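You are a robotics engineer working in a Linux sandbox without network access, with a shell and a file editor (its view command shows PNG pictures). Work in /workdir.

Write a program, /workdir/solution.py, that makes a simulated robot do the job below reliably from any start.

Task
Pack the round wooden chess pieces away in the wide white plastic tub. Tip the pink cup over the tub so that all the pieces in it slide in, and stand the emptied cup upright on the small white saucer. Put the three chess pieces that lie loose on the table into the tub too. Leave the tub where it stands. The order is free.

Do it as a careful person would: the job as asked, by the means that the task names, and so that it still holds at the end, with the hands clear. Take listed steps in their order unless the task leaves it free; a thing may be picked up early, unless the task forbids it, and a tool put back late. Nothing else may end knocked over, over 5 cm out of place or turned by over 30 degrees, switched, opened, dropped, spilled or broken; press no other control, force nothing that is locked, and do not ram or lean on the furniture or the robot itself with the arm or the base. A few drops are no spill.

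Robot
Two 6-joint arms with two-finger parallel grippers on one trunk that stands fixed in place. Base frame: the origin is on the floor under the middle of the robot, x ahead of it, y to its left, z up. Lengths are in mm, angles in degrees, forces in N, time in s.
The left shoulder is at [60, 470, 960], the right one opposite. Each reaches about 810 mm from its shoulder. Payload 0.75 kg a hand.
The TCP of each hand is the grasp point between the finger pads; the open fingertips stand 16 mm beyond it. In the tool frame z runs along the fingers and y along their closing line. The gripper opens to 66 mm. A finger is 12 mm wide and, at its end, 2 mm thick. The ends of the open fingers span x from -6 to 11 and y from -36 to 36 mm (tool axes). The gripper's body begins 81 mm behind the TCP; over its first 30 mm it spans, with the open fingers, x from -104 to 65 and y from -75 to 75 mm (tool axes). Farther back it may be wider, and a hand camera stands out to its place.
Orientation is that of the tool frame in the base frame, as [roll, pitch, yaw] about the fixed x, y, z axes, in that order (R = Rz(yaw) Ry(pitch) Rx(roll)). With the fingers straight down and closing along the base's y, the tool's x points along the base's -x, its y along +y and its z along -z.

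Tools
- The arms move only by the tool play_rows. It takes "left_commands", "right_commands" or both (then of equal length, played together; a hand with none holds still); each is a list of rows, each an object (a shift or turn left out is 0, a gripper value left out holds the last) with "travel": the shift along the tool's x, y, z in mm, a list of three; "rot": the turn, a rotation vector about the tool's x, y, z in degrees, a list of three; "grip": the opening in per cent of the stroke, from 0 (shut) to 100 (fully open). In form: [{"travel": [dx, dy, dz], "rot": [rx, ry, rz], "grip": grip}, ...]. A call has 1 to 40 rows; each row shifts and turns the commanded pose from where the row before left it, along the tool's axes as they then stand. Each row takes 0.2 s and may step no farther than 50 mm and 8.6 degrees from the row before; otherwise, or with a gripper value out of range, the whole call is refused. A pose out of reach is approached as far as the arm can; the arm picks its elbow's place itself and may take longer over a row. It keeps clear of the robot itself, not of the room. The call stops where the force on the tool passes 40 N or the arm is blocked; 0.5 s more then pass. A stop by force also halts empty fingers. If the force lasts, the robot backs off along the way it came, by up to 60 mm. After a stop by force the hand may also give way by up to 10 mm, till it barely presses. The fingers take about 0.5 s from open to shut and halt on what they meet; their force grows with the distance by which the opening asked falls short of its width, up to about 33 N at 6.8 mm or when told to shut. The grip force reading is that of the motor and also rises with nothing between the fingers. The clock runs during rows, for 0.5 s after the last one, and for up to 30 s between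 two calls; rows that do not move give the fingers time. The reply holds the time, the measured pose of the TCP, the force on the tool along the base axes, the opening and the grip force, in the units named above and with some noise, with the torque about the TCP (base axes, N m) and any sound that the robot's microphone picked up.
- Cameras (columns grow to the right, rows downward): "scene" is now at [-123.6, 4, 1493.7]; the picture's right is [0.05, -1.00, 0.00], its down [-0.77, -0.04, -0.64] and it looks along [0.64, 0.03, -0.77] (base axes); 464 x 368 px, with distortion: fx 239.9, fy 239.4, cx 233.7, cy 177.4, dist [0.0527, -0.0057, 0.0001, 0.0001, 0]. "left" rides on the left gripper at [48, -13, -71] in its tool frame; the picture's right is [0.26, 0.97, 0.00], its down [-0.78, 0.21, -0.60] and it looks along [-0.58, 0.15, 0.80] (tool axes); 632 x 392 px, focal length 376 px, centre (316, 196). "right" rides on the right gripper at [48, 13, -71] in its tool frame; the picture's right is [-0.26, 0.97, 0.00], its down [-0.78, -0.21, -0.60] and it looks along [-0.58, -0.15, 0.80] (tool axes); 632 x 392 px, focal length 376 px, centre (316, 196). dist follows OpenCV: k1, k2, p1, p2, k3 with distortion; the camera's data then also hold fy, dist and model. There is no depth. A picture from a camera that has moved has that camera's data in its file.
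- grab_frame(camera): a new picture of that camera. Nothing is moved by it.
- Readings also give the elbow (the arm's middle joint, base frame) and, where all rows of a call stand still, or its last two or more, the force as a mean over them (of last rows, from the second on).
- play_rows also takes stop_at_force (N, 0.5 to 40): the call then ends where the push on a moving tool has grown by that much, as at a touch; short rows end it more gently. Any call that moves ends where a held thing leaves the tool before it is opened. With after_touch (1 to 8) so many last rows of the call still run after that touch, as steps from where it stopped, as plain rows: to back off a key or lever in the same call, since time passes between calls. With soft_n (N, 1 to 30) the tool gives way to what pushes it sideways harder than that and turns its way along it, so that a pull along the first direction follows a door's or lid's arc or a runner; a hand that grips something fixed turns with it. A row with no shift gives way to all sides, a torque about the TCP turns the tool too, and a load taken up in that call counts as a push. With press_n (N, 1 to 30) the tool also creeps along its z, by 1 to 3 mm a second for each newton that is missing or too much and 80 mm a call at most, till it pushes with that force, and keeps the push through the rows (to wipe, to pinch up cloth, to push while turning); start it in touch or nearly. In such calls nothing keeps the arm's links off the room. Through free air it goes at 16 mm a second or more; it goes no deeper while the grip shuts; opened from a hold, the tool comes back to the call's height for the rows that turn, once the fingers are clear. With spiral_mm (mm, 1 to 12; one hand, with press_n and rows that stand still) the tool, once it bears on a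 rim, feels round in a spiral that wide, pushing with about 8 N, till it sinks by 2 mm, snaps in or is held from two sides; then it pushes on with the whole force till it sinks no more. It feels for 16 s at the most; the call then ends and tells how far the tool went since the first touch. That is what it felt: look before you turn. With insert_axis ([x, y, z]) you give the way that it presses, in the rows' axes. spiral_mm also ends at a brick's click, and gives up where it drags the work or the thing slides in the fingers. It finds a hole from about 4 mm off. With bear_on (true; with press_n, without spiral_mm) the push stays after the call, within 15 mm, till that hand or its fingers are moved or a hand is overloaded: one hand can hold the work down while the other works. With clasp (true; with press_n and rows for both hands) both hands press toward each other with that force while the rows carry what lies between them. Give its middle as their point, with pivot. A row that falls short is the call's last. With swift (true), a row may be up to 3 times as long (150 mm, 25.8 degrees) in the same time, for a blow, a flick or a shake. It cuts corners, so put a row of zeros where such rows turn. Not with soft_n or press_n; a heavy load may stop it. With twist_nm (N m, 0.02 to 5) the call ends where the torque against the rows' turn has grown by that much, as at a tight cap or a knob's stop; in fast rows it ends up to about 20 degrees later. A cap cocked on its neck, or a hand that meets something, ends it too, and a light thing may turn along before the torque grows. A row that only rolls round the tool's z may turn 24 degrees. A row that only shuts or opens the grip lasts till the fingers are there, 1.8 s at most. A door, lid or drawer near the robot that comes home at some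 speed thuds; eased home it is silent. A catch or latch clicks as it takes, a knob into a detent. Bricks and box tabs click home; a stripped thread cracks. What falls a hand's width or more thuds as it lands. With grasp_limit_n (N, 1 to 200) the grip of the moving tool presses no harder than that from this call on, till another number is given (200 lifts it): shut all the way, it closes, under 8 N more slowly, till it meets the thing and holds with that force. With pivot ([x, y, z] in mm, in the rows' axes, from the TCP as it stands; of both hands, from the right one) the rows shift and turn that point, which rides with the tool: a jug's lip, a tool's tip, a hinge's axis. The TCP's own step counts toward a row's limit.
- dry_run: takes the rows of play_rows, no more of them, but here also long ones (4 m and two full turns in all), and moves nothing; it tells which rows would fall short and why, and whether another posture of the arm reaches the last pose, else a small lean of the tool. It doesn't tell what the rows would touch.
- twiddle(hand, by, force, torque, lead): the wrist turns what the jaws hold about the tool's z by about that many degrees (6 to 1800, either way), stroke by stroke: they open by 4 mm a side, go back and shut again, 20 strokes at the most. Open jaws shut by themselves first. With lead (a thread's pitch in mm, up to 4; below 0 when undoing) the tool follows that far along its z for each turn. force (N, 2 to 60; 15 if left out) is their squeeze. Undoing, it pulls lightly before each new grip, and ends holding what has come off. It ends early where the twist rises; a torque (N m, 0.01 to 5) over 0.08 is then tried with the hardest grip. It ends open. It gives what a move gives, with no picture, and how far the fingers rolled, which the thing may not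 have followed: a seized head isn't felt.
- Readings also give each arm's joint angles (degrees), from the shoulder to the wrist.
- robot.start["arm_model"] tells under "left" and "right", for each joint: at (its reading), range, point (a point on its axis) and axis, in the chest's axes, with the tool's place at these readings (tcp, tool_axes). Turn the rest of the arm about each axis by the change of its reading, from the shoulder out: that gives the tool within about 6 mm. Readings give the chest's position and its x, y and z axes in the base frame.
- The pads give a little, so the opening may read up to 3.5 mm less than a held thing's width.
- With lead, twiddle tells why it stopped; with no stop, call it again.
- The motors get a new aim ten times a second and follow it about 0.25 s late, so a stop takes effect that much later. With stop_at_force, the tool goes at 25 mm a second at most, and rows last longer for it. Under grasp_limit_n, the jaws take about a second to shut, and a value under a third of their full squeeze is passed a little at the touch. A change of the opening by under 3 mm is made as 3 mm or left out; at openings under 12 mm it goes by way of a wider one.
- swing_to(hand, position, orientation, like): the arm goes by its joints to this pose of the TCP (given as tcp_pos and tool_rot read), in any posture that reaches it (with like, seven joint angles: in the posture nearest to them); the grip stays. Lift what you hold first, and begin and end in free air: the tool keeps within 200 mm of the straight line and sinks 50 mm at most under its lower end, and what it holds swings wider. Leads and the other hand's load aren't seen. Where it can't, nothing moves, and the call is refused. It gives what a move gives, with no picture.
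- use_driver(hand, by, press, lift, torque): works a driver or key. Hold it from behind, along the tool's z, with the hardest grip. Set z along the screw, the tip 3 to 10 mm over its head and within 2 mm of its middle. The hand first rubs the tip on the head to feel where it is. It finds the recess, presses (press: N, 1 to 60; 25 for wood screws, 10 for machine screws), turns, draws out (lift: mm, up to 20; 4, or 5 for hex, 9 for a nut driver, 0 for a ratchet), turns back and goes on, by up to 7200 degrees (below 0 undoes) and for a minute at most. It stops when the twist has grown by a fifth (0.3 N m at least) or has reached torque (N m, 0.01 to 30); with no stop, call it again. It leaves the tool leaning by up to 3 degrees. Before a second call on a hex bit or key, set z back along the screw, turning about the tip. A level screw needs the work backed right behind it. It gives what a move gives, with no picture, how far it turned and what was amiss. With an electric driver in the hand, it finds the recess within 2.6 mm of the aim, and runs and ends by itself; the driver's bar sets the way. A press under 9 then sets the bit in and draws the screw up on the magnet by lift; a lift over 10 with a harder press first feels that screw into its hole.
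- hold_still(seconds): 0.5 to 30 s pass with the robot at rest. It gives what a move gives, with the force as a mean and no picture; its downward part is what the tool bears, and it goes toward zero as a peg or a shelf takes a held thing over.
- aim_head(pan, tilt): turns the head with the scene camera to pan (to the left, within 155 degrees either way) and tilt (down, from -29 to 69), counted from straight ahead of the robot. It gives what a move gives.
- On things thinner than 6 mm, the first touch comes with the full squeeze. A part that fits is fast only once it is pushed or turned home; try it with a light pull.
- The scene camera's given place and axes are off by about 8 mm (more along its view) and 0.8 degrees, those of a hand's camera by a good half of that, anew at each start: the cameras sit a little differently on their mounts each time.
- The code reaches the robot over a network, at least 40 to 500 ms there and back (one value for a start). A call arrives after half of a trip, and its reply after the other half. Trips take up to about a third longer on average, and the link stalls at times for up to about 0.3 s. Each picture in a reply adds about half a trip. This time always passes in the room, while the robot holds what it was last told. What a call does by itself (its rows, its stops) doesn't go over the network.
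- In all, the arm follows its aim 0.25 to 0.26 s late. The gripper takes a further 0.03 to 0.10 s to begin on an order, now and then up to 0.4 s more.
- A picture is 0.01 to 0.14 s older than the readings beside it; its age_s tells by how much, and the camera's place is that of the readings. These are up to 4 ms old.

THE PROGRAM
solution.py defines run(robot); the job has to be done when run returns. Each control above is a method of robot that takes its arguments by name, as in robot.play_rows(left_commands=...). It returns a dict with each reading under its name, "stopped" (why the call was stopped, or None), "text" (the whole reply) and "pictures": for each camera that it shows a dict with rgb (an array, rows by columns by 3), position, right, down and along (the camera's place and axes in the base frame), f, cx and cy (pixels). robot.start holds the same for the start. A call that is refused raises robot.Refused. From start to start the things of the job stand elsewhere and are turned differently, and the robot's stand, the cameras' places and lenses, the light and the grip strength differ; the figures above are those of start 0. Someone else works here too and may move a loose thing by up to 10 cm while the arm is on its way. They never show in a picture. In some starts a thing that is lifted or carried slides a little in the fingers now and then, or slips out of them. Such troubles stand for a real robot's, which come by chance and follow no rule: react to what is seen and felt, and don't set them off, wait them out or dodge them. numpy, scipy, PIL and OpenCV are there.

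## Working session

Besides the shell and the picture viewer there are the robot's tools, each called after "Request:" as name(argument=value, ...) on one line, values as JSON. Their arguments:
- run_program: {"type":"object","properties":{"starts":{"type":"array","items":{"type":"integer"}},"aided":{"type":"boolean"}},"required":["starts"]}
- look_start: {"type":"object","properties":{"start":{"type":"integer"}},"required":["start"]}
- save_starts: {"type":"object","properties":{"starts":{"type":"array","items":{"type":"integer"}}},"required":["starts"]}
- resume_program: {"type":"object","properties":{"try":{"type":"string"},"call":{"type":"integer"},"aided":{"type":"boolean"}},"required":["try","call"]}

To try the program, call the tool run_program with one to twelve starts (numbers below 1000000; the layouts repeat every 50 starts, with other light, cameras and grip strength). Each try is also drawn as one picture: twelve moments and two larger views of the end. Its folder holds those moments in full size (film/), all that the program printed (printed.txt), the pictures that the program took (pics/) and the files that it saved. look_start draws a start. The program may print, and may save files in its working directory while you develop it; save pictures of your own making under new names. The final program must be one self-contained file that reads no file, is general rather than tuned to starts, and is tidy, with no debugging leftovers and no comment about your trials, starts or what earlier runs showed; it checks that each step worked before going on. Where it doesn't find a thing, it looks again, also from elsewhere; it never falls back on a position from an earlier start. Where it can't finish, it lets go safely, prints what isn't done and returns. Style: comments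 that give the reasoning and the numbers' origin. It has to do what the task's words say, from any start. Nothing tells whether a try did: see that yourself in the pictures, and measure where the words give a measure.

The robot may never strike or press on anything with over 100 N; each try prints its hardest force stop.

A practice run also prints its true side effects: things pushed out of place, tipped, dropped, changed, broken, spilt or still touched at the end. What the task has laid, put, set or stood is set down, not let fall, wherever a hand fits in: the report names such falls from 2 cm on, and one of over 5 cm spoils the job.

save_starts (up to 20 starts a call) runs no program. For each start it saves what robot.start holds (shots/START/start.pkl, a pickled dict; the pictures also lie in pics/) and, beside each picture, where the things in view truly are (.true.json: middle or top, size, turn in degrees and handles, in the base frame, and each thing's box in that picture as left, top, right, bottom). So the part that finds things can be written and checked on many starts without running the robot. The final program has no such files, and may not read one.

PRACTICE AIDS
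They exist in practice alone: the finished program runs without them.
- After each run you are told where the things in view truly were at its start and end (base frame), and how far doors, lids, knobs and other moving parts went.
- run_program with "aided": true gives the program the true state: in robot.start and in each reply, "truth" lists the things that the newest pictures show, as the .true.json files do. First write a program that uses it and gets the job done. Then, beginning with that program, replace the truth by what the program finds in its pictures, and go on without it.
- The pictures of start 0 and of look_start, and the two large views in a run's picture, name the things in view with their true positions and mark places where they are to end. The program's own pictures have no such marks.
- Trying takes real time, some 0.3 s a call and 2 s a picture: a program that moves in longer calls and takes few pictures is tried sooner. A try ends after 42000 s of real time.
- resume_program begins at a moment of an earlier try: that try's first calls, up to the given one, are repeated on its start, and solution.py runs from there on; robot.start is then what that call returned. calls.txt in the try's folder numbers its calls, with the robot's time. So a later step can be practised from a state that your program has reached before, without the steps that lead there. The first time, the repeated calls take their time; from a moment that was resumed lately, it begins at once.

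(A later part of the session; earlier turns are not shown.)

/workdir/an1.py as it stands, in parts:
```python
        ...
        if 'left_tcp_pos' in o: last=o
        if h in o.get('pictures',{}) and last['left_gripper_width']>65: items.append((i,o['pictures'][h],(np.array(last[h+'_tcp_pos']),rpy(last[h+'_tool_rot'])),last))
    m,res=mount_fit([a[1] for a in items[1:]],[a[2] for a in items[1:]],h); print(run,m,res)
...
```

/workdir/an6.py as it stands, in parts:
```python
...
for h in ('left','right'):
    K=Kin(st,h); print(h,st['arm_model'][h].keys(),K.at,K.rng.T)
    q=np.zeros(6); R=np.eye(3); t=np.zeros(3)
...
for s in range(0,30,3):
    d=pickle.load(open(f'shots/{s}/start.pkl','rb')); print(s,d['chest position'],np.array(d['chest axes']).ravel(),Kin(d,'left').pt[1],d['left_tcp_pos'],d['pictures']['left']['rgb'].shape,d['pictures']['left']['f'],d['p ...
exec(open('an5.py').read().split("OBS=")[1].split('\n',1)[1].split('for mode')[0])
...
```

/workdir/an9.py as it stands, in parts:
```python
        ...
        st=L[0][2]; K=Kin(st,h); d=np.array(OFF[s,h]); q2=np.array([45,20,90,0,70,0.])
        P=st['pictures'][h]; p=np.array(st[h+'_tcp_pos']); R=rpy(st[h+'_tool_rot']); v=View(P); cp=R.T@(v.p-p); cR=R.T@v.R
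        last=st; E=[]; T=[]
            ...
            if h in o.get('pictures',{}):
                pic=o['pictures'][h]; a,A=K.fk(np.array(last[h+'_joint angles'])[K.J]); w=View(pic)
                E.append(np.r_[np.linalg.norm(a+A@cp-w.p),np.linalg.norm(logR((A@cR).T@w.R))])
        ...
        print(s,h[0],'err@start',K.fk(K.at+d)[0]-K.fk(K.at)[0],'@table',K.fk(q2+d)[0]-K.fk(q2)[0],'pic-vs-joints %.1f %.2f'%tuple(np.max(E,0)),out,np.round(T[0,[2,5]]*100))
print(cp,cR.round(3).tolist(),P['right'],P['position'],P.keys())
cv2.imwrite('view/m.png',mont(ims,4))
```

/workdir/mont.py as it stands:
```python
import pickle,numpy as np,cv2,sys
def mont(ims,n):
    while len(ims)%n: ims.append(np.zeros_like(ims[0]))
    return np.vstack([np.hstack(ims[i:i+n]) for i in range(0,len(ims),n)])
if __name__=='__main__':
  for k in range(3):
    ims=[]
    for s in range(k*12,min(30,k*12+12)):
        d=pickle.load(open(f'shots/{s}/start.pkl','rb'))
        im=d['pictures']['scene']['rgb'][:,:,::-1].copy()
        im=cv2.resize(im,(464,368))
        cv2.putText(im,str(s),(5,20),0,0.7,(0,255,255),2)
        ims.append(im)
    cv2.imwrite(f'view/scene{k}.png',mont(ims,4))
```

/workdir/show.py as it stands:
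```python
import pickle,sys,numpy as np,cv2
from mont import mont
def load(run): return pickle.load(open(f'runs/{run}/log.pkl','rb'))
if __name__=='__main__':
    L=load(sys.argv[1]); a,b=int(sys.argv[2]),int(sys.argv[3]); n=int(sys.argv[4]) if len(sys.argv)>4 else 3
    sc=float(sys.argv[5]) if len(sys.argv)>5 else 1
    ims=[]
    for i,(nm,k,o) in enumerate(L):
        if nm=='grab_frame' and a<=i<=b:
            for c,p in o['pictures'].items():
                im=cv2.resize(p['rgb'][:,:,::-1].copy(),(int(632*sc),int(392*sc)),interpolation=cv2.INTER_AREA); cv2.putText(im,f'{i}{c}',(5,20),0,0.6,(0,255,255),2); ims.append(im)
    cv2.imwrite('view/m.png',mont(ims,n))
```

```bash
mkdir -p /workdir/src && cd /workdir && cat > src/a_geometry.py <<'E'
"""Pack the chess pieces into the tub and stand the emptied cup on the saucer.

The motors' readings miss the hand's true pose by some degrees, mostly because each joint has a
fixed offset. So every picture feeds one least-squares fit of these offsets, the cameras' mounts
and the things' places, and all moves are planned for the true arm. The loose pieces go first,
which clears the table for the cup. The cup is taken across its sides with the hand camera on
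top: half a roll of the wrist then tips it, and the camera looks into it all the while.

Lengths are in mm and angles in degrees, in the robot's base frame unless said otherwise.
"""
import cv2
import numpy as np

# ---------------------------------------------------------------------------------- geometry

UP = np.array([0.0, 0.0, 1.0])
CIRCLE = np.array([[np.cos(a), np.sin(a), 0] for a in np.radians(np.arange(0, 360, 7.5))])


def norm(v):
    return np.linalg.norm(v, axis=-1)


def unit(v):
    return v / norm(v)[..., None]


def turn(vector):
    """The rotation matrix of a rotation vector."""
    return cv2.Rodrigues(np.radians(np.array(vector, float)))[0]


def turn_vector(R):
    return np.degrees(cv2.Rodrigues(R)[0].ravel())


def about(axis, angle):
    """Rotation matrices about the x, y or z axis (0, 1 or 2), one for each angle."""
    angle = np.radians(angle)
    i, j = (axis + 1) % 3, (axis + 2) % 3
    R = np.zeros(np.shape(angle) + (3, 3))
    R[..., axis, axis] = 1
    R[..., i, i] = R[..., j, j] = np.cos(angle)
    R[..., j, i] = np.sin(angle)
    R[..., i, j] = -R[..., j, i]
    return R


def aim(heading, tilt, roll=0):
    """Tool axes with the fingers tilted from straight down toward the heading.

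    The closing line is level at roll 0, with the hand camera on the side away from the heading.
    """
    return about(2, heading) @ about(1, 180 - np.asarray(tilt)) @ about(2, roll)


def cross_matrix(v):
    return np.array([[0, -v[2], v[1]], [v[2], 0, -v[0]], [-v[1], v[0], 0]])


def wrap(angle):
    return (angle + 180) % 360 - 180


def grid(*values):
    """All combinations of the values, as one flat array for each."""
    return [a.ravel() for a in np.meshgrid(*values, indexing='ij')]


def box(xs, ys, zs):
    return np.stack(grid(xs, ys, zs), -1).astype(float)


E
cat > src/b_arm.py <<'E'
# --------------------------------------------------------------------------------------- arm

# The links as arm_model gives them, with the arm standing straight up at zero readings.
UPPER_ARM = np.array([59.5, 0, 300])
FOREARM = 300.0
HAND = 199.8
JOINT_AXES = (2, 1, 1, 2, 1, 2)

# The hand in tool axes, from the gripper's data and its pictures. A finger's y counts outward
# from its pad; it is slim at the tip and widens toward the rail that carries it.
FINGER = np.array([[7.4, 0, 16.4], [-2.6, 0, 16], [7.4, 2, 16], [-2.6, 2, 16],
                   [22, 0, -50], [-19, 0, -50], [22, 26, -50], [-19, 26, -50]])
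RAIL = box((-20, 20), np.linspace(-75, 75, 7), (-68, -111))
CAMERA = box((40, 66), (-30, 0, 30), (-58, -105))
BRACKET = box((-104, -62), (-22, 22), (-92, -135))
WRIST = box((-33, 33), (-33, 33), (-111, -170, -230))
OPEN = 66.0

# A joint stops short of its aim by its friction, and the arm's weight pulls the shoulder and the
# elbow past it: the mean gap between commanded and read joint angles after a move.
FRICTION = np.array([0.1, 0.95, 0.4, 0.2, 0.25, 0.2])
SAG = np.array([0, 0.35, 0.1, 0, 0, 0])


def fingers(width):
    return [(FINGER + [0, width / 2, 0]) * [1, side, 1] for side in (-1, 1)]


class Arm:
    """One arm's kinematics and state. Its joint angles all count right-handed."""

    def __init__(self, name, start):
        model = start['arm_model'][name]
        self.name = name
        self.used = [i for i, axis in enumerate(model['axis']) if norm(axis) > 0.5]
        self.sign = np.where(np.equal(JOINT_AXES, 2), np.sign(model['axis'][0][2]), 1)
        self.limits = np.sort(np.array(model['range'])[self.used] * self.sign[:, None]).T
        self.shoulder = np.add(start['chest position'], model['point'][1])
        self.side = np.sign(self.shoulder[1])
        self.offset = np.zeros(6)       # true joint angles less the read ones
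        self.take_reading(start)
        self.command = self.read
        self.queue = []                 # commanded joint angles and grip, row by row
        p, R = self.pose(self.read)
        position, axes = given_pose(start['pictures'][name])
        self.mount = R.T @ (position - p), R.T @ axes

    def take_reading(self, reply):
        roll, pitch, yaw = reply[self.name + '_tool_rot']
        R = about(2, yaw) @ about(1, pitch) @ about(0, roll)
        q = np.array(reply[self.name + '_joint angles'])[self.used] * self.sign
        self.read = self.refine(q, reply[self.name + '_tcp_pos'], R)
        self.width = reply[self.name + '_gripper_width']

    @property
    def joints(self):
        """The true joint angles now."""
        return self.read + self.offset

    def chain(self, q):
        """Each joint's axis, and the elbow, wrist, TCP and tool axes, for any number of q."""
        frames = [about(2, q[..., 0])]
        for i in range(1, 6):
            frames.append(frames[-1] @ about(JOINT_AXES[i], q[..., i]))
        elbow = self.shoulder + frames[1] @ UPPER_ARM
        wrist = elbow + FOREARM * frames[2][..., 2]
        axes = [frame[..., axis] for frame, axis in zip(frames, JOINT_AXES)]
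        return axes, elbow, wrist, wrist + HAND * axes[5], frames[5]

    def pose(self, q):
        return self.chain(q)[3:]

    def twists(self, q):
        """The tool's pose and, per degree of each joint, the TCP's shift and the tool's turn."""
        axes, elbow, wrist, p, R = self.chain(q)
        pivots = np.array([self.shoulder, self.shoulder, elbow, wrist, wrist, wrist])
        spin = np.radians(axes)
        return p, R, np.cross(spin, p - pivots).T, spin.T

    def refine(self, q, p, R):
        """Joint angles beside q that give this pose; poses are read more finely than angles."""
        at, axes, shift, spin = self.twists(q)
        J = np.vstack([shift, 100 * spin])
        miss = np.r_[p - at, 100 * np.radians(turn_vector(R @ axes.T))]
        return q + np.linalg.solve(J.T @ J + 0.05 * np.eye(6), J.T @ miss)

    def solve(self, p, R, near):
        """Joint angles for tool poses, elbow up, the wrist as in near; NaN if out of reach."""
        wrist = p - HAND * R[..., 2] - self.shoulder
        waist = np.degrees(np.arctan2(wrist[..., 1], wrist[..., 0]))
        upper, span = norm(UPPER_ARM), norm(wrist)
        span = np.where((span > 120) & (span < upper + FOREARM - 6), span, np.nan)
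        line = np.arctan2(norm(wrist[..., :2]), wrist[..., 2])
        up = np.arccos((upper**2 + span**2 - FOREARM**2) / (2 * upper * span))
        down = np.arccos((FOREARM**2 + span**2 - upper**2) / (2 * FOREARM * span))
        shoulder = np.degrees(line - up - np.arctan2(UPPER_ARM[0], UPPER_ARM[2]))
        forearm = np.degrees(line + down)
        M = np.swapaxes(about(2, waist) @ about(1, forearm), -1, -2) @ R
        q = np.stack([waist, shoulder, forearm - shoulder,
                      np.degrees(np.arctan2(M[..., 1, 2], M[..., 0, 2])),
                      np.degrees(np.arccos(np.clip(M[..., 2, 2], -1, 1))),
                      np.degrees(np.arctan2(M[..., 2, 1], -M[..., 2, 0]))], -1)
        flipped = wrap(q * [1, 1, 1, 1, -1, 1] + [0, 0, 0, 180, 0, 180])
        nearer = norm((flipped - near)[..., 3:5]) < norm((q - near)[..., 3:5])
        return np.where(nearer[..., None], flipped, q)

    def parts(self, q):
        """Corner points of the arm's convex parts: two fingers, the hand's body, two links."""
        _, elbow, wrist, p, R = self.chain(q)
        cube = box(*[(-28, 28)] * 3)
        body = np.vstack([RAIL, CAMERA, BRACKET, WRIST])
        return ([part @ R.T + p for part in fingers(self.width) + [body]]
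                + [np.vstack([cube + end, cube + elbow]) for end in (wrist, self.shoulder)])


E
cat > src/c_view.py <<'E'
# ---------------------------------------------------------------------------------- pictures

class Shape:
    """A round thing: rings of (radius, height) that span its outline, and its tint.

    The tint weighs log red, green and blue so that the thing stands out above the cream table
    whatever the light; contrast is the least step in it that the thing's edge still shows.
    A thing's place is the point on its axis at the height level, that of its outline.
    """

    def __init__(self, name, rings, level, tint, contrast, size_error):
        self.name, self.level, self.contrast, self.size_error = name, level, contrast, size_error
        self.tint = np.array(tint, np.float32)
        self.radius = max(r for r, _ in rings)
        self.height = max(z for _, z in rings)
        self.points = np.vstack([r * CIRCLE + (z - level) * UP for r, z in rings])


# Sizes as measured in pictures. Of the tub and the saucer only the rim shows white from all sides.
CUP = Shape('cup', [(27.2, 0), (31.4, 50)], 35, (1, -1.5, 0.5), 0.15, 0.012)
PIECE = Shape('piece', [(13.3, 0), (15, 3), (15.6, 7), (15, 11), (13.3, 14)], 7,
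              (0.75, 0, -1), 0.1, 0.035)
TUB = Shape('tub', [(112, 56), (112.1, 60)], 58, (-1, 0, 1.1), 0.035, 0.02)
SAUCER = Shape('saucer', [(39.7, 21)], 21, (-1, 0, 1.1), 0.035, 0.015)
LOG = np.log(np.arange(256, dtype=np.float32) + 12)     # 12 quiets the grain in the dark


def given_pose(picture):
    left, _, right = np.linalg.svd(np.array([picture[k] for k in ('right', 'down', 'along')]).T)
    return np.array(picture['position'], float), left @ right


def sample(image, pixels):
    return cv2.remap(image, np.ascontiguousarray(pixels, np.float32), None, cv2.INTER_LINEAR,
                     borderMode=cv2.BORDER_CONSTANT, borderValue=np.nan)


class Sighting:
    """An outline fitted in one picture."""

    def __init__(self, shape, view, place, lean, spread, seen, good):
        self.shape, self.place, self.lean = shape, place, lean
        self.seen = seen        # the share of the outline that is in view
        self.good = good        # the share of that which lies on an edge
        self.vector = (place - view.p) @ view.R
        self.size = shape.radius * view.f[0] / norm(self.vector)
        # On top of the fit's own spread: the shape's size, and the arm's play of about 0.15 deg.
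        self.spread = (view.R.T @ spread @ view.R + np.eye(3) * (0.0026 * norm(self.vector))**2
                       + np.outer(self.vector, self.vector) * shape.size_error**2)


class View:
    """A picture with its camera's place p and axes R."""

    def __init__(self, picture):
        self.rgb = picture['rgb']
        self.log = cv2.LUT(self.rgb, LOG)
        self.p, self.R = given_pose(picture)
        self.f = np.array([picture['f'], picture.get('fy', picture['f'])])
        self.centre = np.array([picture['cx'], picture['cy']]) - 0.5
        self.k1, self.k2 = picture.get('dist', (0, 0))[:2]
        self.hidden = np.zeros(self.rgb.shape[:2], np.uint8)
        self.tints = {}

    def pixels(self, vectors):
        u = vectors[..., :2] / np.maximum(vectors[..., 2:], 1e-3)
        if self.k1:
            r2 = np.minimum(u[..., :1]**2 + u[..., 1:]**2, 4)
            u = u * (1 + r2 * (self.k1 + self.k2 * r2))
        return u * self.f + self.centre

    def project(self, points):
        return self.pixels((points - self.p) @ self.R)

    def hide(self, points, margin=2):
        """Leave out what a convex body covers; only its part before the camera counts."""
        vectors = (points - self.p) @ self.R
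        front, back = vectors[vectors[:, 2] >= 10], vectors[vectors[:, 2] < 10][:, None]
        if len(front):
            cuts = front + (back - front) * (front[:, 2:] - 10) / (front[:, 2:] - back[..., 2:])
            outline = self.pixels(np.vstack([front, cuts.reshape(-1, 3)]))
            hull = cv2.convexHull(outline.astype(np.int32))
            cv2.fillConvexPoly(self.hidden, hull, 1)
            cv2.polylines(self.hidden, [hull], True, 1, 2 * margin + 1)
            self.tints = {}

    def tint(self, shape):
        if shape not in self.tints:
            self.tints[shape] = np.where(self.hidden, np.float32(np.nan), self.log @ shape.tint)
        return self.tints[shape]

    def share_in_view(self, shape, place):
        return np.isfinite(sample(self.tint(shape), self.project(shape.points + place)[None])).mean()

    def propose(self, shape, low, high, z):
        """Places between the corners low and high, at height z, with a disc of the shape's tint."""
        step = 2 + 0.05 * shape.radius
        gap = 6 + 0.11 * shape.radius       # room for the thing's height and a leaning camera
        rim = int((shape.radius + gap) / step) + 2
        nx, ny = (np.subtract(high, low) / step).astype(int) + 1
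        x, y = np.meshgrid(low[0] + step * np.arange(-rim, nx + rim),
                           low[1] + step * np.arange(-rim, ny + rim), indexing='ij')
        plane = np.dstack([x, y, np.full_like(x, z)])
        flat = cv2.GaussianBlur(sample(self.tint(shape), self.project(plane)), (3, 3), 0.7)

        def shifted(by):
            i, j = np.round(by[:2] / step).astype(int) + rim
            return flat[i:i + nx, j:j + ny]

        total, seen = np.zeros((2, nx, ny), np.float32)
        for way in CIRCLE[::3]:
            drop = (shifted(way * (shape.radius - gap)) - shifted(way * (shape.radius + gap)))
            drop = np.clip(drop / shape.contrast, -1, 4)
            seen += np.isfinite(drop)
            total += np.nan_to_num(0.9 * np.minimum(drop, 1) + 0.03 * drop)
        score = cv2.blur(total / (0.8 * np.maximum(seen, 8) + 3.2), (3, 3))
        window = np.ones((int(shape.radius / step) * 2 + 1,) * 2, np.uint8)
        i, j = np.nonzero((score == cv2.dilate(score, window)) & (score > 0.55))
        return plane[i + rim, j + rim][np.argsort(-score[i, j])]

    def fit(self, shape, guess, axes=np.eye(3), lean=2.0):
        """Fit the shape's outline to the edges near a guess; it may lean by about lean degrees."""
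        distance = norm(guess - self.p)
        ray = (guess - self.p) / distance
        size = shape.radius * self.f[0] / distance
        prior = np.diag([1 / 60**2] * 3 + [1 / np.radians(lean)**2] * 2)
        prior[:3, :3] += np.outer(ray, ray) / (0.15 * distance)**2
        count = int(np.clip(3 * size, 24, 90))
        every = np.arange(count)
        change = np.zeros(5)        # shift, and lean about the thing's own x and y
        for share in (1, 0.6, 0.3, 0.12, 0, 0):
            reach = max(2, share * size * (0.14 + 5 / shape.radius))
            place = guess + change[:3]
            leaning = axes @ turn(np.degrees([*change[3:], 0]))
            points = shape.points @ leaning.T + place
            if ((points - self.p) @ self.R[:, 2]).min() < 10:
                return None
            # Spread samples evenly along the projected outline.
            pixels = self.project(points)
            hull = cv2.convexHull(pixels.astype(np.float32), returnPoints=False).ravel()
            ahead = np.roll(hull, -1)
            sides = pixels[ahead] - pixels[hull]
            lengths = norm(sides) + 1e-9
            starts = np.cumsum(lengths) - lengths
            along = every * lengths.sum() / count
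            side = np.searchsorted(starts, along, 'right') - 1
            part = ((along - starts[side]) / lengths[side])[:, None]
            points = points[hull[side]] * (1 - part) + points[ahead[side]] * part
            pixels = self.project(points)
            outward = sides[side, ::-1] * [1, -1] / lengths[side, None]
            # Seek the steepest drop across it. Taking the highest tint farther out in place of
            # each value passes over lines printed on the thing.
            offsets = np.arange(-int(2 * reach) - 4, int(2 * reach) + 5) * 0.5
            profile = sample(self.tint(shape), pixels[:, None] + offsets[:, None] * outward[:, None])
            profile = np.fmax.accumulate(profile[:, ::-1], 1)[:, ::-1] + 0 * profile
            drop, offsets = profile[:, :-6] - profile[:, 6:], offsets[3:-3]
            middle = len(offsets) // 2
            seen = np.isfinite(drop[:, middle - 3:middle + 4]).all(1)
            drop = cv2.GaussianBlur(np.nan_to_num(drop), (7, 1), 1.2)
            best = (np.sqrt(drop) * (1 - 0.3 * (offsets / offsets[-1])**2)).argmax(1)
            found = seen & (drop[every, best] > 0.35 * shape.contrast)
            found &= (best > 0) & (best < len(offsets) - 1)
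            if found.sum() < 8:
                return None
            best = np.clip(best, 1, len(offsets) - 2)
            before, peak, after = (drop[every, best + i] for i in (-1, 0, 1))
            bend = np.minimum(before - 2 * peak + after, -1e-6)
            miss = offsets[best] + np.clip(0.25 * (before - after) / bend, -0.5, 0.5)
            # A robust least-squares step; the samples count as a dozen of half a pixel each.
            slope = np.stack([((self.project(points + 0.1 * axis) - pixels) * outward).sum(1) * 10
                              for axis in np.eye(3)], 1)
            J = np.c_[slope, np.cross(points - place, slope) @ axes[:, :2]]
            step = np.zeros(5)
            for scale in (reach, reach / 2, reach / 3, reach / 3):
                weight = found / (1 + ((miss - J @ step) / scale)**2) * 48 / count
                H = J.T @ (J * weight[:, None]) + prior
                step = np.linalg.solve(H, J.T @ (weight * miss) - prior @ change)
            change += step
        good = found & (np.abs(miss - J @ step) < 0.8 + 0.015 * size)
        return Sighting(shape, self, guess + change[:3], leaning, np.linalg.inv(H)[:3, :3],
                        seen.mean(), good.sum() / seen.sum())

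    def fingertip(self, corners):
        """The pixel of the second of a dark finger's corners (camera axes), or None."""
        outline = self.pixels(corners)
        x, y = outline[1].round().astype(int)
        pattern = np.ones((60, 80), np.float32)
        cv2.fillPoly(pattern, [np.int32((outline - [x - 40, y - 15]) * 16)], 0, shift=4)
        left, top = x - 95, max(y - 70, 0)
        light = np.clip(LOG[self.rgb[top:y + 100, left:x + 95].max(2)], LOG[38], LOG[118])
        _, score, _, (i, j) = cv2.minMaxLoc(cv2.matchTemplate(light, pattern, cv2.TM_CCOEFF_NORMED))
        return outline[1] + [left + i + 40 - x, top + j + 15 - y] if score > 0.92 else None


E
cat > src/d_world.py <<'E'
# ------------------------------------------------------------------------------------- world

TABLE_HEIGHT = 730.0                    # of a folding table; refined from the pictures
TABLE_AREA = (170, -470), (800, 470)    # where things are looked for
DECK_FRONT, DECK_TOP = 175.0, 832.0     # the robot's own deck, as dry_run finds it
DECK = box((-300, DECK_FRONT), (-600, 600), (DECK_TOP - 20, DECK_TOP))
FINGERTIP = np.array([[16.3, 13, -20], [7.4, 0.4, 16.4], [-2.6, 0, 16], [-8, 0, -20]])

# Where each unknown stands in the fit: joint offsets, camera mounts (shift and turn), the table.
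OFFSETS = {'left': slice(0, 6), 'right': slice(6, 12)}
MOUNTS = {'left': slice(12, 18), 'right': slice(18, 24), 'scene': slice(24, 30)}
TABLE = 30


class Thing:
    """A thing that rests on the table. Once it has moved, it counts as a new one."""

    def __init__(self, world, shape, place):
        self.world, self.shape, self.index = world, shape, len(world.x)
        self.misses = 0
        world.x = np.r_[world.x, place[:2]]

    @property
    def foot(self):
        return np.r_[self.world.x[self.index:self.index + 2], self.world.table]

    @property
    def place(self):
        return self.foot + self.shape.level * UP


class Shot:
    """What the fit keeps of a picture."""

    def __init__(self, camera, view, arm):
        self.camera, self.view, self.arm = camera, view, arm
        self.given = view.p, view.R
        self.sightings, self.tips = [], []
        if arm:
            R = view.R @ arm.mount[1].T
            self.read = arm.refine(arm.read, view.p - R @ arm.mount[0], R)


class World:
    """Where the things are and how the arms and cameras truly sit, fitted to all pictures."""

    def __init__(self, arms):
        self.arms = arms
        self.x = np.zeros(TABLE + 1)
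        self.shots, self.things, self.packed = [], [], []
        spread = np.zeros(TABLE + 1)
        spread[MOUNTS['scene']] = 6, 6, 12, 0.7, 0.7, 0.7
        spread[TABLE] = 2
        for name in arms:
            spread[OFFSETS[name]] = 1.3, 0.7, 0.8, 3, 2, 3      # larger toward the wrist
            spread[MOUNTS[name]] = 4.5, 4.5, 4.5, 0.4, 0.4, 0.4
        self.prior = np.diag(spread**-2)
        for name, arm in arms.items():      # together they shift the TCP by only some millimetres
            shift = arm.twists(arm.read)[2] / 3.5
            self.prior[OFFSETS[name], OFFSETS[name]] += shift.T @ shift
        self.spread = np.linalg.inv(self.prior)

    @property
    def table(self):
        return TABLE_HEIGHT + self.x[TABLE]

    def all(self, shape):
        return [thing for thing in self.things if thing.shape is shape]

    def the(self, shape):
        return next(iter(self.all(shape)), None)

    def camera(self, shot):
        """A shot's true camera place and axes, and the arm's twists at that place."""
        (p, R), twists = shot.given, None
        if shot.arm:
            tcp, axes, shift, spin = shot.arm.twists(shot.read + self.x[OFFSETS[shot.camera]])
            p, R, twists = tcp + axes @ shot.arm.mount[0], axes @ shot.arm.mount[1], (tcp, shift, spin)
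        mount = self.x[MOUNTS[shot.camera]]
        return p + R @ mount[:3], R @ turn(mount[3:]), twists

    def predict(self, shot, camera, thing):
        """Where the camera should see a thing, and how that changes with the unknowns."""
        p, R, twists = camera
        vector = (thing.place - p) @ R
        J = np.zeros((3, len(self.x)))
        J[:, MOUNTS[shot.camera]] = np.c_[-np.eye(3), np.radians(cross_matrix(vector))]
        J[:, [thing.index, thing.index + 1, TABLE]] = R.T
        if twists:
            tcp, shift, spin = twists
            J[:, OFFSETS[shot.camera]] = R.T @ (cross_matrix(thing.place - tcp) @ spin - shift)
        return vector, J

    def from_tool(self, arm, points):
        """Points of the tool in the axes of its camera as truly mounted."""
        mount = self.x[MOUNTS[arm.name]]
        return ((points - arm.mount[0]) @ arm.mount[1] - mount[:3]) @ turn(mount[3:])

    def misfits(self, shot):
        """Each measure's miss and Jacobian, in units of its spread."""
        camera = self.camera(shot)
        for thing, vector, whiten in shot.sightings:
            expected, J = self.predict(shot, camera, thing)
            yield whiten @ (vector - expected), whiten @ J
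        for point, ray in shot.tips:
            vector = self.from_tool(shot.arm, point)
            J = np.zeros((3, len(self.x)))
            J[:, MOUNTS[shot.camera]] = np.c_[-np.eye(3), np.radians(cross_matrix(vector))]
            across = np.c_[np.eye(2), -ray] / 0.4       # a fingertip is found to 0.4 mm
            yield -across @ vector, across @ J

    def settle(self):
        """Gauss-Newton steps over all shots; a measure far off the others loses its weight."""
        for doubt in (400, 12, 12):
            H = np.eye(len(self.x)) * 1e-6
            H[:TABLE + 1, :TABLE + 1] = self.prior
            pull = np.zeros(len(self.x))
            pull[:TABLE + 1] = -self.prior @ self.x[:TABLE + 1]
            for shot in self.shots:
                for miss, J in self.misfits(shot):
                    weight = 1 / (1 + miss @ miss / (doubt if shot is self.shots[-1] else 12))
                    H += weight * J.T @ J
                    pull += weight * J.T @ miss
            self.spread = np.linalg.inv(H)
            step = self.spread @ pull
            self.x = self.x + step
            if np.abs(step).max() < 0.3:
                break
        for name, arm in self.arms.items():
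            arm.offset = self.x[OFFSETS[name]]

    def prepare(self, camera, picture):
        """Make a shot of a picture: find the fingertips in it and mask the robot out."""
        arm = self.arms.get(camera)
        view = View(picture)
        shot = Shot(camera, view, arm)
        self.shots.append(shot)
        known_tips = sum(len(other.tips) for other in self.shots if other.camera == camera)
        if arm and arm.width > OPEN - 0.5 and known_tips < 6:
            for side in (-1, 1):
                corners = (FINGERTIP + [0, OPEN / 2, 0]) * [1, side, 1]
                tip = view.fingertip(self.from_tool(arm, corners))
                if tip is not None:
                    shot.tips.append((corners[1], (tip - view.centre) / view.f))
            self.settle()
        view.p, view.R, _ = self.camera(shot)
        view.hide(DECK)
        for other in self.arms.values():
            if other is arm:
                for finger in other.parts(shot.read + arm.offset)[:2]:
                    view.hide(finger, 4)
            else:
                for part in other.parts(other.joints):
                    view.hide(part)
        return shot

    def sight(self, shot, shape):
        """All clear sightings of the shape standing on the table or in the tub, the best first."""
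        view = shot.view
        view.p, view.R, _ = self.camera(shot)
        z = self.table + shape.level
        guesses = [thing.place for thing in self.all(shape)]
        guesses += list(view.propose(shape, *TABLE_AREA, z)[:12 if shape is PIECE else 3])
        sightings = []
        for guess in guesses:
            if any(norm(guess - other.place) < 0.5 * shape.radius for other in sightings):
                continue
            new = view.fit(shape, guess)
            if new and new.seen > 0.45 and new.good > 0.6 and new.seen * new.good > 0.4:
                sightings.append(new)
        sightings.sort(key=lambda sighting: -sighting.seen * sighting.good)
        kept = []
        for new in sightings:
            # Its size must be that of a thing on the table, which rules out the room behind it.
            ray = new.place - view.p
            scale = (z - view.p[2]) / min(ray[2], -1e-6)
            new.on_table = view.p + scale * ray
            if (abs(scale - 1) < 0.1 + 1 / new.size + 0.05 * norm(ray[:2]) / -min(ray[2], -1e-6)
                    and all(norm(new.on_table - other.on_table) > shape.radius for other in kept)):
                kept.append(new)
        return kept

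    def mismatch(self, shot, sighting, thing):
        """How far a sighting lies from a known thing, in squared spreads."""
        expected, J = self.predict(shot, self.camera(shot), thing)
        J = J[:, :len(self.spread)]
        miss = sighting.vector - expected
        return miss @ np.linalg.solve(J @ self.spread @ J.T + sighting.spread, miss)

    def record(self, shot, sighting, thing=None):
        if thing is None:
            thing = Thing(self, sighting.shape, sighting.on_table)
            self.things.append(thing)
        thing.misses = 0
        whiten = np.linalg.inv(np.linalg.cholesky(sighting.spread))
        shot.sightings.append((thing, sighting.vector, whiten))

    def see_vessels(self, shot, shapes=(TUB, CUP, SAUCER)):
        """Note the tub, cup and saucer. There is one of each, so one seen elsewhere has moved."""
        for shape in shapes:
            known, sightings = self.the(shape), self.sight(shot, shape)
            sightings = [new for new in sightings if not self.within_other(shot.view, new)]
            same = [new for new in sightings if known and self.mismatch(shot, new, known) < 30]
            if same:
                self.record(shot, same[0], known)
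            elif sightings and sightings[0].good > (0.8 if known else 0.6):
                if known:
                    self.things.remove(known)
                self.record(shot, sightings[0])
        self.settle()

    def within_other(self, view, sighting):
        """The tub or cup, if any, against which a smaller thing is seen."""
        for other in self.all(TUB) + self.all(CUP):
            if other.shape.radius > sighting.shape.radius and sighting.shape is not CUP:
                outline = cv2.convexHull(view.project(other.shape.points + other.place).astype(np.float32))
                if cv2.pointPolygonTest(outline, tuple(view.project(sighting.place)), False) > 0:
                    return other
        return None

    def see_pieces(self, shot):
        """Note the loose pieces and those in the tub, and forget those that are plainly gone."""
        view = shot.view
        unseen, shot.packed = self.all(PIECE), []
        for new in self.sight(shot, PIECE):
            holder = self.within_other(view, new)
            if holder:
                if holder.shape is TUB:
                    shot.packed.append(new.on_table)
                continue
            misfit = {thing: self.mismatch(shot, new, thing) for thing in unseen}
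            nearest = min(misfit, key=misfit.get, default=None)
            if nearest and misfit[nearest] < 30:
                unseen.remove(nearest)
                self.record(shot, new, nearest)
            elif new.good > 0.7:
                self.things = [thing for thing in self.things
                               if thing not in unseen or norm(thing.place - new.on_table) > 22]
                self.record(shot, new)
        self.settle()
        for vessel in self.all(TUB) + self.all(CUP) + self.all(SAUCER):
            view.hide(np.vstack([vessel.shape.points + vessel.place,
                                 0.55 * vessel.shape.radius * CIRCLE + vessel.foot]))
        for thing in unseen:
            if thing in self.things and view.share_in_view(PIECE, thing.place) == 1:
                thing.misses += 1
                if thing.misses >= 2 or norm(thing.place - view.p) < 200:
                    self.things.remove(thing)


E
cat > ev1.py <<'E'
import glob,pickle,time,sys
for f in sorted(glob.glob('src/[a-d]_*.py')): exec(compile(open(f).read(),f,'exec'))
from show import load,mont
np.set_printoptions(suppress=True,precision=1,linewidth=190)
def truth(L):
    T={}
    for e in L:
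        for t in e[2].get('truth',[]): T[t['name']]=np.array(t['centre'])
    out=[]
    for n,c in T.items():
        sh=CUP if 'cup' in n else TUB if 'basin' in n else SAUCER if 'dish' in n else PIECE if ('black' in n or 'horse' in n) else None
        if sh: out.append((sh,np.r_[c[:2],730+sh.level]))
    return out
def err(W,T):
    return ' '.join('%s%.1f'%(t.shape.name[0],min(norm((c-t.place)[:2]) for sh,c in T if sh is t.shape)) for t in W.things)
RES=[]
if __name__=='__main__':
  for s in [1,3,7,8,10,12,20,23]:
    L=load(f'005_start{s}'); st=L[0][2]; T=truth(L); arms={h:Arm(h,st) for h in ('left','right')}; W=World(arms); t0=time.process_time()
    shots=[W.prepare(c,st['pictures'][c]) for c in ('scene','left','right')]
    for sh in shots: W.see_vessels(sh)
    for sh in shots: W.see_pieces(sh)
    print(s,'start',err(W,T)); prev=None
    for i,(n,k,o) in enumerate(L[1:],1):
        if 'left_tcp_pos' in o:
            for a in arms.values(): a.take_reading(o)
        if n=='grab_frame':
            c=k['camera']; sh=W.prepare(c,o['pictures'][c]); W.see_vessels(sh); W.see_pieces(sh)
            ids=[t.index for t in W.things]
            if ids!=prev: print('  ',i,c,err(W,T))
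            prev=ids
    print('   end',err(W,T),'table %.1f'%W.table,W.x[:12],'t/pic %.3f'%((time.process_time()-t0)/len(W.shots)))
    for sh in W.shots:
        for th,v,wh in sh.sightings:
            e,_=W.predict(sh,W.camera(sh),th); RES.append((th.shape.name,sh.camera=='scene',100*np.log(norm(v)/norm(e)),np.degrees(norm(np.cross(unit(v),unit(e)))),norm(wh@(v-e))**2))
  for n in ('cup','piece','tub','saucer'):
    for sc in (0,1):
        r=np.array([a[2:] for a in RES if a[0]==n and a[1]==sc]); print(n,sc,len(r),'range%',np.percentile(r[:,0],[5,50,95]),'dir',np.round(np.percentile(r[:,1],[50,95]),2).tolist(),'chi',np.percentile(r[:,2],[50,95,100]))
E
python3 ev1.py
```

```text
1 start t6.9 c11.1 s8.4 p5.8 p4.6 p7.0
   4 scene t3.4 c8.0 s5.1 p2.4 p1.9 p3.0
   8 left c7.6 s4.2 p2.7 p1.0 p2.3 t14.2
   53 right c5.3 s4.0 p4.0 p3.4 p3.0 t4.9 p368.3 p474.7
   end c5.3 s3.9 p3.9 p3.0 p2.8 t4.4 p369.2 p476.3 table 729.5 [ 1.2 -0.1 -0.3 -2.5  2.7  5.8  1.8  0.5 -0.5 -3.6 -0.   0.9] t/pic 0.084
3 start t14.9 c9.3 s10.4 p11.3 p9.6 p11.3
   4 scene t14.9 c11.1 s11.2 p11.1 p9.5 p9.8 p134.2 p205.3
   end t7.4 c6.8 s6.2 p6.7 p6.9 p7.4 p116.6 p214.6 table 729.2 [ 0.5  0.1 -0.5 -2.2  2.4  5.1 -0.1  0.4 -0.3  0.1  2.5 -1.8] t/pic 0.093
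7 start t12.4 c13.2 s10.3 p11.5 p17.0 p9.7
   4 scene t13.5 c14.4 s11.1 p11.4 p15.1 p9.2
   14 left t10.5 c9.2 s9.5 p9.7 p11.6 p9.8 p139.2 p160.6
   16 left t10.6 c9.2 s9.4 p9.6 p11.8 p10.0 p139.4 p160.8 p171.4
   24 left t8.8 c7.3 s7.6 p7.7 p9.2 p7.9 p168.0
   26 left t8.7 c7.2 s7.5 p7.5 p9.1 p7.9
   51 right t3.7 c5.0 s4.6 p3.1 p1.7 p5.5
   end t3.3 c4.7 s4.4 p3.0 p1.6 p2.1 table 730.2 [ 1.2 -0.1 -0.3 -4.4 -0.8  2.7 -1.7 -0.3 -0.5  3.4  2.2 -0.8] t/pic 0.091
8 start t11.8 c11.7 s12.2 p13.5 p13.3 p13.4 p234.8 p188.8
   4 scene t9.8 c10.3 s10.9 p11.8 p11.4 p11.9 p228.7 p187.6 p163.7 p91.6
   12 left t0.7 c1.3 s3.6 p2.4 p3.0 p2.9 p191.2 p156.4 p84.5
   26 left t1.3 c2.2 s2.9 p0.6 p2.4 p1.7 p191.9 p154.2 p82.3 p393.5 p194.4
   28 left t1.6 s2.9 p0.6 p2.6 p1.8 p192.0 p154.1 p82.2 p394.1 p194.7 c393.2
   32 left s3.0 p0.6 p2.4 p1.7 p192.0 p154.2 p82.3 p393.7 p194.4 c393.3 t7.7 p280.1
   39 right s3.6 p1.6 p2.2 p1.6 p193.1 p154.6 p82.8 p394.7 c393.7 t6.9 p281.0
   41 right s3.6 p1.6 p2.0 p1.7 p193.1 p154.6 p82.9 c393.7 t6.7 p280.9
   45 right s2.7 p0.4 p3.0 p2.7 p191.5 p153.8 p81.8 t4.9 p279.5 c9.0
   47 right s2.7 p0.5 p3.1 p2.6 p191.5 p153.7 t3.2 p279.5 c7.5
   55 right s2.4 p1.2 p3.3 p3.1 p153.4 t4.2 p279.0 c2.5
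   57 right s2.0 p0.9 p3.2 p3.0 p153.3 t4.3 p279.0 c2.6 p448.8
   end s1.7 p1.0 p3.2 p3.0 p153.2 t4.2 p279.2 c2.9 p448.4 table 729.2 [-1.9  0.1  0.1  4.2 -1.7  1.3  0.5 -0.1  0.2 -2.6  0.1 -0.7] t/pic 0.092
10 start t5.6 c6.9 s4.9 p3.0 p4.3 p182.3 p268.7 p304.2
   4 scene t6.9 c8.3 s6.1 p4.8 p5.3 p183.0 p270.5 p304.9 p193.7
   12 left t3.3 c5.2 s3.7 p4.0 p2.8 p182.9 p266.2 p300.1 p190.0 p2.1
   16 left t2.3 c3.8 s3.5 p3.8 p3.5 p182.4 p265.8 p189.4 p3.4
   20 left t3.6 c5.4 s4.5 p4.7 p4.4 p182.7 p189.3 p3.9
   41 right t3.2 c4.5 s3.9 p3.5 p3.3 p182.1 p189.2 p3.2 p600.5
   51 right t2.9 c4.1 s3.4 p2.5 p2.7 p181.5 p188.9 p2.3
   end t2.7 c3.9 s3.4 p2.2 p2.4 p181.9 p189.5 p2.1 table 728.4 [ 0.1  0.   0.2 -1.  -1.9  0.  -1.2  0.  -0.   2.7  0.3  1.9] t/pic 0.093
12 start t8.8 c11.2 s12.8 p11.7 p9.8 p9.5
   4 scene t8.1 c10.3 s11.9 p10.8 p9.2 p9.0 p217.2
   28 left t1.3 c3.7 s6.2 p1.8 p1.2 p1.3 p218.7 p311.6
   end t1.7 c1.9 s2.9 p1.5 p1.8 p1.5 p220.1 p307.9 table 728.9 [ 1.6  0.1 -0.6 -4.3  2.5  3.8 -0.9  0.   0.1  3.3 -0.4 -1.1] t/pic 0.091
20 start t6.4 c6.8 p6.0 p8.5 p6.3
   4 scene t5.1 c4.1 p5.4 p6.5 p5.4 s5.6
   51 right t5.4 c5.4 p5.1 p4.8 p5.4 s5.4 p493.4
   end t5.2 c5.3 p5.1 p4.8 p5.2 s5.0 p490.8 table 728.9 [-0.3  0.3 -0.1  1.   1.3  3.6  1.3  0.2 -0.2 -3.3  0.8  1.5] t/pic 0.078
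23 start t4.8 c6.6 s2.0 p4.8 p3.8 p2.0 p183.1
   4 scene t6.0 c6.9 s4.0 p0.7 p2.6 p3.0 p183.7
   32 left t3.4 c2.8 s2.7 p2.9 p3.1 p3.0
   57 right t5.0 c3.7 s2.3 p3.1 p4.3 p5.8
   end t5.0 c3.9 s2.6 p3.3 p4.5 p3.5 table 728.1 [ 0.4  0.1 -0.   0.2  0.8  2.3  1.4 -0.4  0.6 -2.3 -2.6 -0.8] t/pic 0.078
cup 0 128 range% [-0.7  0.6  3.2] dir [0.09, 0.24] chi [ 0.9  5.6 18.2]
cup 1 16 range% [5.  7.7 9.4] dir [0.08, 0.11] chi [10.1 14.9 14.9]
piece 0 265 range% [-2.8 -0.2  5.9] dir [0.08, 0.25] chi [ 0.5  4.  34. ]
piece 1 63 range% [-5.1  0.5  3.9] dir [0.05, 0.18] chi [0.4 2.7 6.6]
tub 0 131 range% [-2.1 -0.6  0.2] dir [0.12, 0.39] chi [  0.7   7.7 130.3]
tub 1 16 range% [-2.  -1.2 -0.4] dir [0.07, 0.13] chi [0.4 1.2 1.6]
saucer 0 71 range% [-1.6  0.3  1.9] dir [0.1, 0.28] chi [ 0.7  3.5 10.9]
saucer 1 14 range% [-2.2 -0.3  2.5] dir [0.07, 0.1] chi [0.3 1.5 1.7]
```

```bash
cd /workdir && cat > ev2.py <<'E'
exec(open('ev1.py').read().split("if __name__")[0])
ims=[]; S=[]
for s in [1,3,7,8,10,12,20,23]:
    L=load(f'005_start{s}'); st=L[0][2]; T=truth(L); arms={h:Arm(h,st) for h in ('left','right')}; W=World(arms)
    rec=W.record
    def record(shot,new,thing=None):
        d=min(norm((c-new.on_table)[:2]) for sh,c in T if sh is new.shape)
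        if d>45:
            u=shot.view.project(new.place); k=max(30,int(new.size*3)); im=cv2.getRectSubPix(shot.view.rgb,(2*k,2*k),tuple(map(float,u)))[:,:,::-1]
            im=cv2.resize(im,(180,180)); cv2.circle(im,(90,90),int(new.size*90/k),(0,255,0),1); cv2.putText(im,'%d %s %s'%(s,shot.camera[0],new.shape.name),(2,14),0,.45,(0,0,255),1); cv2.putText(im,'%.2f %.2f %d,%d'%(new.seen,new.good,*new.on_table[:2]),(2,172),0,.45,(0,0,255),1); ims.append(im)
            return
        rec(shot,new,thing); S.append((s,shot,new))
    W.record=record
    shots=[W.prepare(c,st['pictures'][c]) for c in ('scene','left','right')]
    for sh in shots: W.see_vessels(sh)
    for sh in shots: W.see_pieces(sh)
    for i,(n,k,o) in enumerate(L[1:],1):
        if 'left_tcp_pos' in o:
            for a in arms.values(): a.take_reading(o)
        if n=='grab_frame':
            c=k['camera']; sh=W.prepare(c,o['pictures'][c]); W.see_vessels(sh); W.see_pieces(sh)
    # pin to truth
    TT={t:min((c for sh,c in T if sh is t.shape),key=lambda c:norm(c-t.place)) for sh in W.shots for t,_,_ in sh.sightings}
    for it in range(8):
        H=np.zeros((len(W.x),)*2); H[:31,:31]=W.prior; H[30,30]=1e4; g=-H@W.x
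        for t,c in TT.items():
            for j in (0,1): H[t.index+j,t.index+j]+=10; g[t.index+j]+=10*(c[j]-W.x[t.index+j])
        for sh in W.shots:
            for m,J in W.misfits(sh): w=1/(1+m@m/6); H+=w*J.T@J; g+=w*J.T@m
        W.x=W.x+np.linalg.solve(H,g)
    for s_,shot,new in S:
        if s_!=s: continue
        p,R,_=W.camera(shot); c=min((c for sh,c in T if sh is new.shape),key=lambda c:norm(unit(c-p)@R-unit(new.vector))); e=(c-p)@R
        RES.append((new.shape.name,new.size,100*np.log(norm(new.vector)/norm(e)),np.degrees(np.arccos(unit(p-c)[2])),np.degrees((unit(new.vector)-unit(e))@(UP@R)),new.seen,new.good))
    print(s,W.x[:31])
for n in ('cup','piece','tub','saucer'):
    r=np.array([a[1:] for a in RES if a[0]==n]); A=np.c_[np.ones(len(r)),100/r[:,0],r[:,2]/45]; w=np.ones(len(r))
    for _ in range(10): x=np.linalg.lstsq(A*w[:,None],r[:,1]*w,rcond=None)[0]; e=r[:,1]-A@x; w=1/np.sqrt(1+e*e)
    print(n,len(r),'range%% = %.2f + %.2f px + %.2f*obl'%tuple(x),'res',np.percentile(e,[1,5,50,95,99]),'up deg',np.round(np.percentile(r[:,3],[1,5,50,95,99]),2).tolist())
cv2.imwrite('view/m.png',mont(ims[:60],10))
E
python3 ev2.py
```

```text
1 [  1.4   0.1  -0.8  -2.4   2.8   6.2   1.4   0.4  -0.5  -3.6  -0.1   1.   -0.2   6.   -1.    0.1   0.2  -0.3   3.3   5.3   0.9   0.2   0.2   0.3  -2.8  -1.5 -11.3   0.5  -0.7   0.5  -0. ]
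3 [ 1.   0.4 -1.1 -2.   2.5  5.2 -0.4  0.8 -1.  -0.1  2.4 -2.  -1.8 -0.3  9.5  0.6  0.2  0.  -0.2  3.   3.3  0.2 -0.4 -0.  -1.   0.   5.3 -0.2 -0.6  0.1 -0. ]
7 [ 1.3 -0.6  0.4 -4.5 -0.8  2.7 -1.4 -0.3 -0.6  3.4  2.2 -0.9 -5.   1.2  2.2  0.4  0.1  0.2  2.5 -5.  -8.6 -0.4  0.1  0.3 -2.2 -3.  10.1  0.2 -0.4  0.4  0. ]
8 [-1.8 -0.1  0.3  4.2 -1.6  1.3  0.8  0.1 -0.2 -2.6  0.2 -0.7 -1.4 -5.8  0.  -0.   0.4 -0.1  2.3  4.2  4.3  0.4  0.3  0.1  4.9 -0.2 13.3 -0.2  0.7 -0.2 -0. ]
10 [  0.   -0.5   0.6  -1.   -1.9  -0.1  -1.   -0.2   0.    2.8   0.4   1.9  -1.8  -2.1 -10.1   0.4   0.3   0.    4.4   6.2  -4.8   0.3  -0.2  -0.1  -1.1  -0.7   8.2   0.   -0.4   0.2  -0. ]
12 [  1.6   0.1  -0.7  -4.2   2.5   3.9  -1.1  -0.2   0.2   3.3  -0.4  -1.1  -2.    3.9  -4.9  -0.2   0.4   0.1   1.4   2.8 -18.9   0.6  -0.4  -0.   -0.5  -1.2  -0.6   0.5   0.2  -0.   -0. ]
20 [ 0.1  0.6 -0.8  1.   1.5  3.8  1.   0.5 -0.6 -3.4  0.8  1.3  1.5  1.5 -4.7  0.2  0.3 -0.5 -1.2 -0.8 -7.4  0.1 -0.2  0.2 -0.3 -3.7 -9.3  0.5 -0.1  0.3 -0. ]
23 [  0.    0.2  -0.4   0.2   0.9   2.4   1.2  -0.8   0.9  -2.1  -2.4  -0.7  -3.4   2.5  -6.   -0.2   0.1  -0.   -1.2   2.4  -4.8   0.3  -0.    0.1   4.7   1.5 -12.6  -0.3   0.6  -0.9  -0. ]
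cup 143 range% = -2.04 + 0.56 px + 0.78*obl res [-1.8 -1.1 -0.   1.7  2. ] up deg [-0.22, -0.13, 0.0, 0.18, 0.29]
piece 297 range% = -2.53 + 0.08 px + 1.49*obl res [-4.7 -1.8  0.   3.5 12.4] up deg [-0.21, -0.13, 0.0, 0.14, 0.22]
tub 149 range% = 0.07 + -0.15 px + -0.65*obl res [-5.6 -1.5  0.   1.   2. ] up deg [-0.39, -0.2, -0.02, 0.19, 0.53]
saucer 84 range% = 1.13 + -0.04 px + -1.03*obl res [-3.  -2.   0.1  1.5  2.5] up deg [-0.26, -0.21, -0.02, 0.09, 0.14]
```

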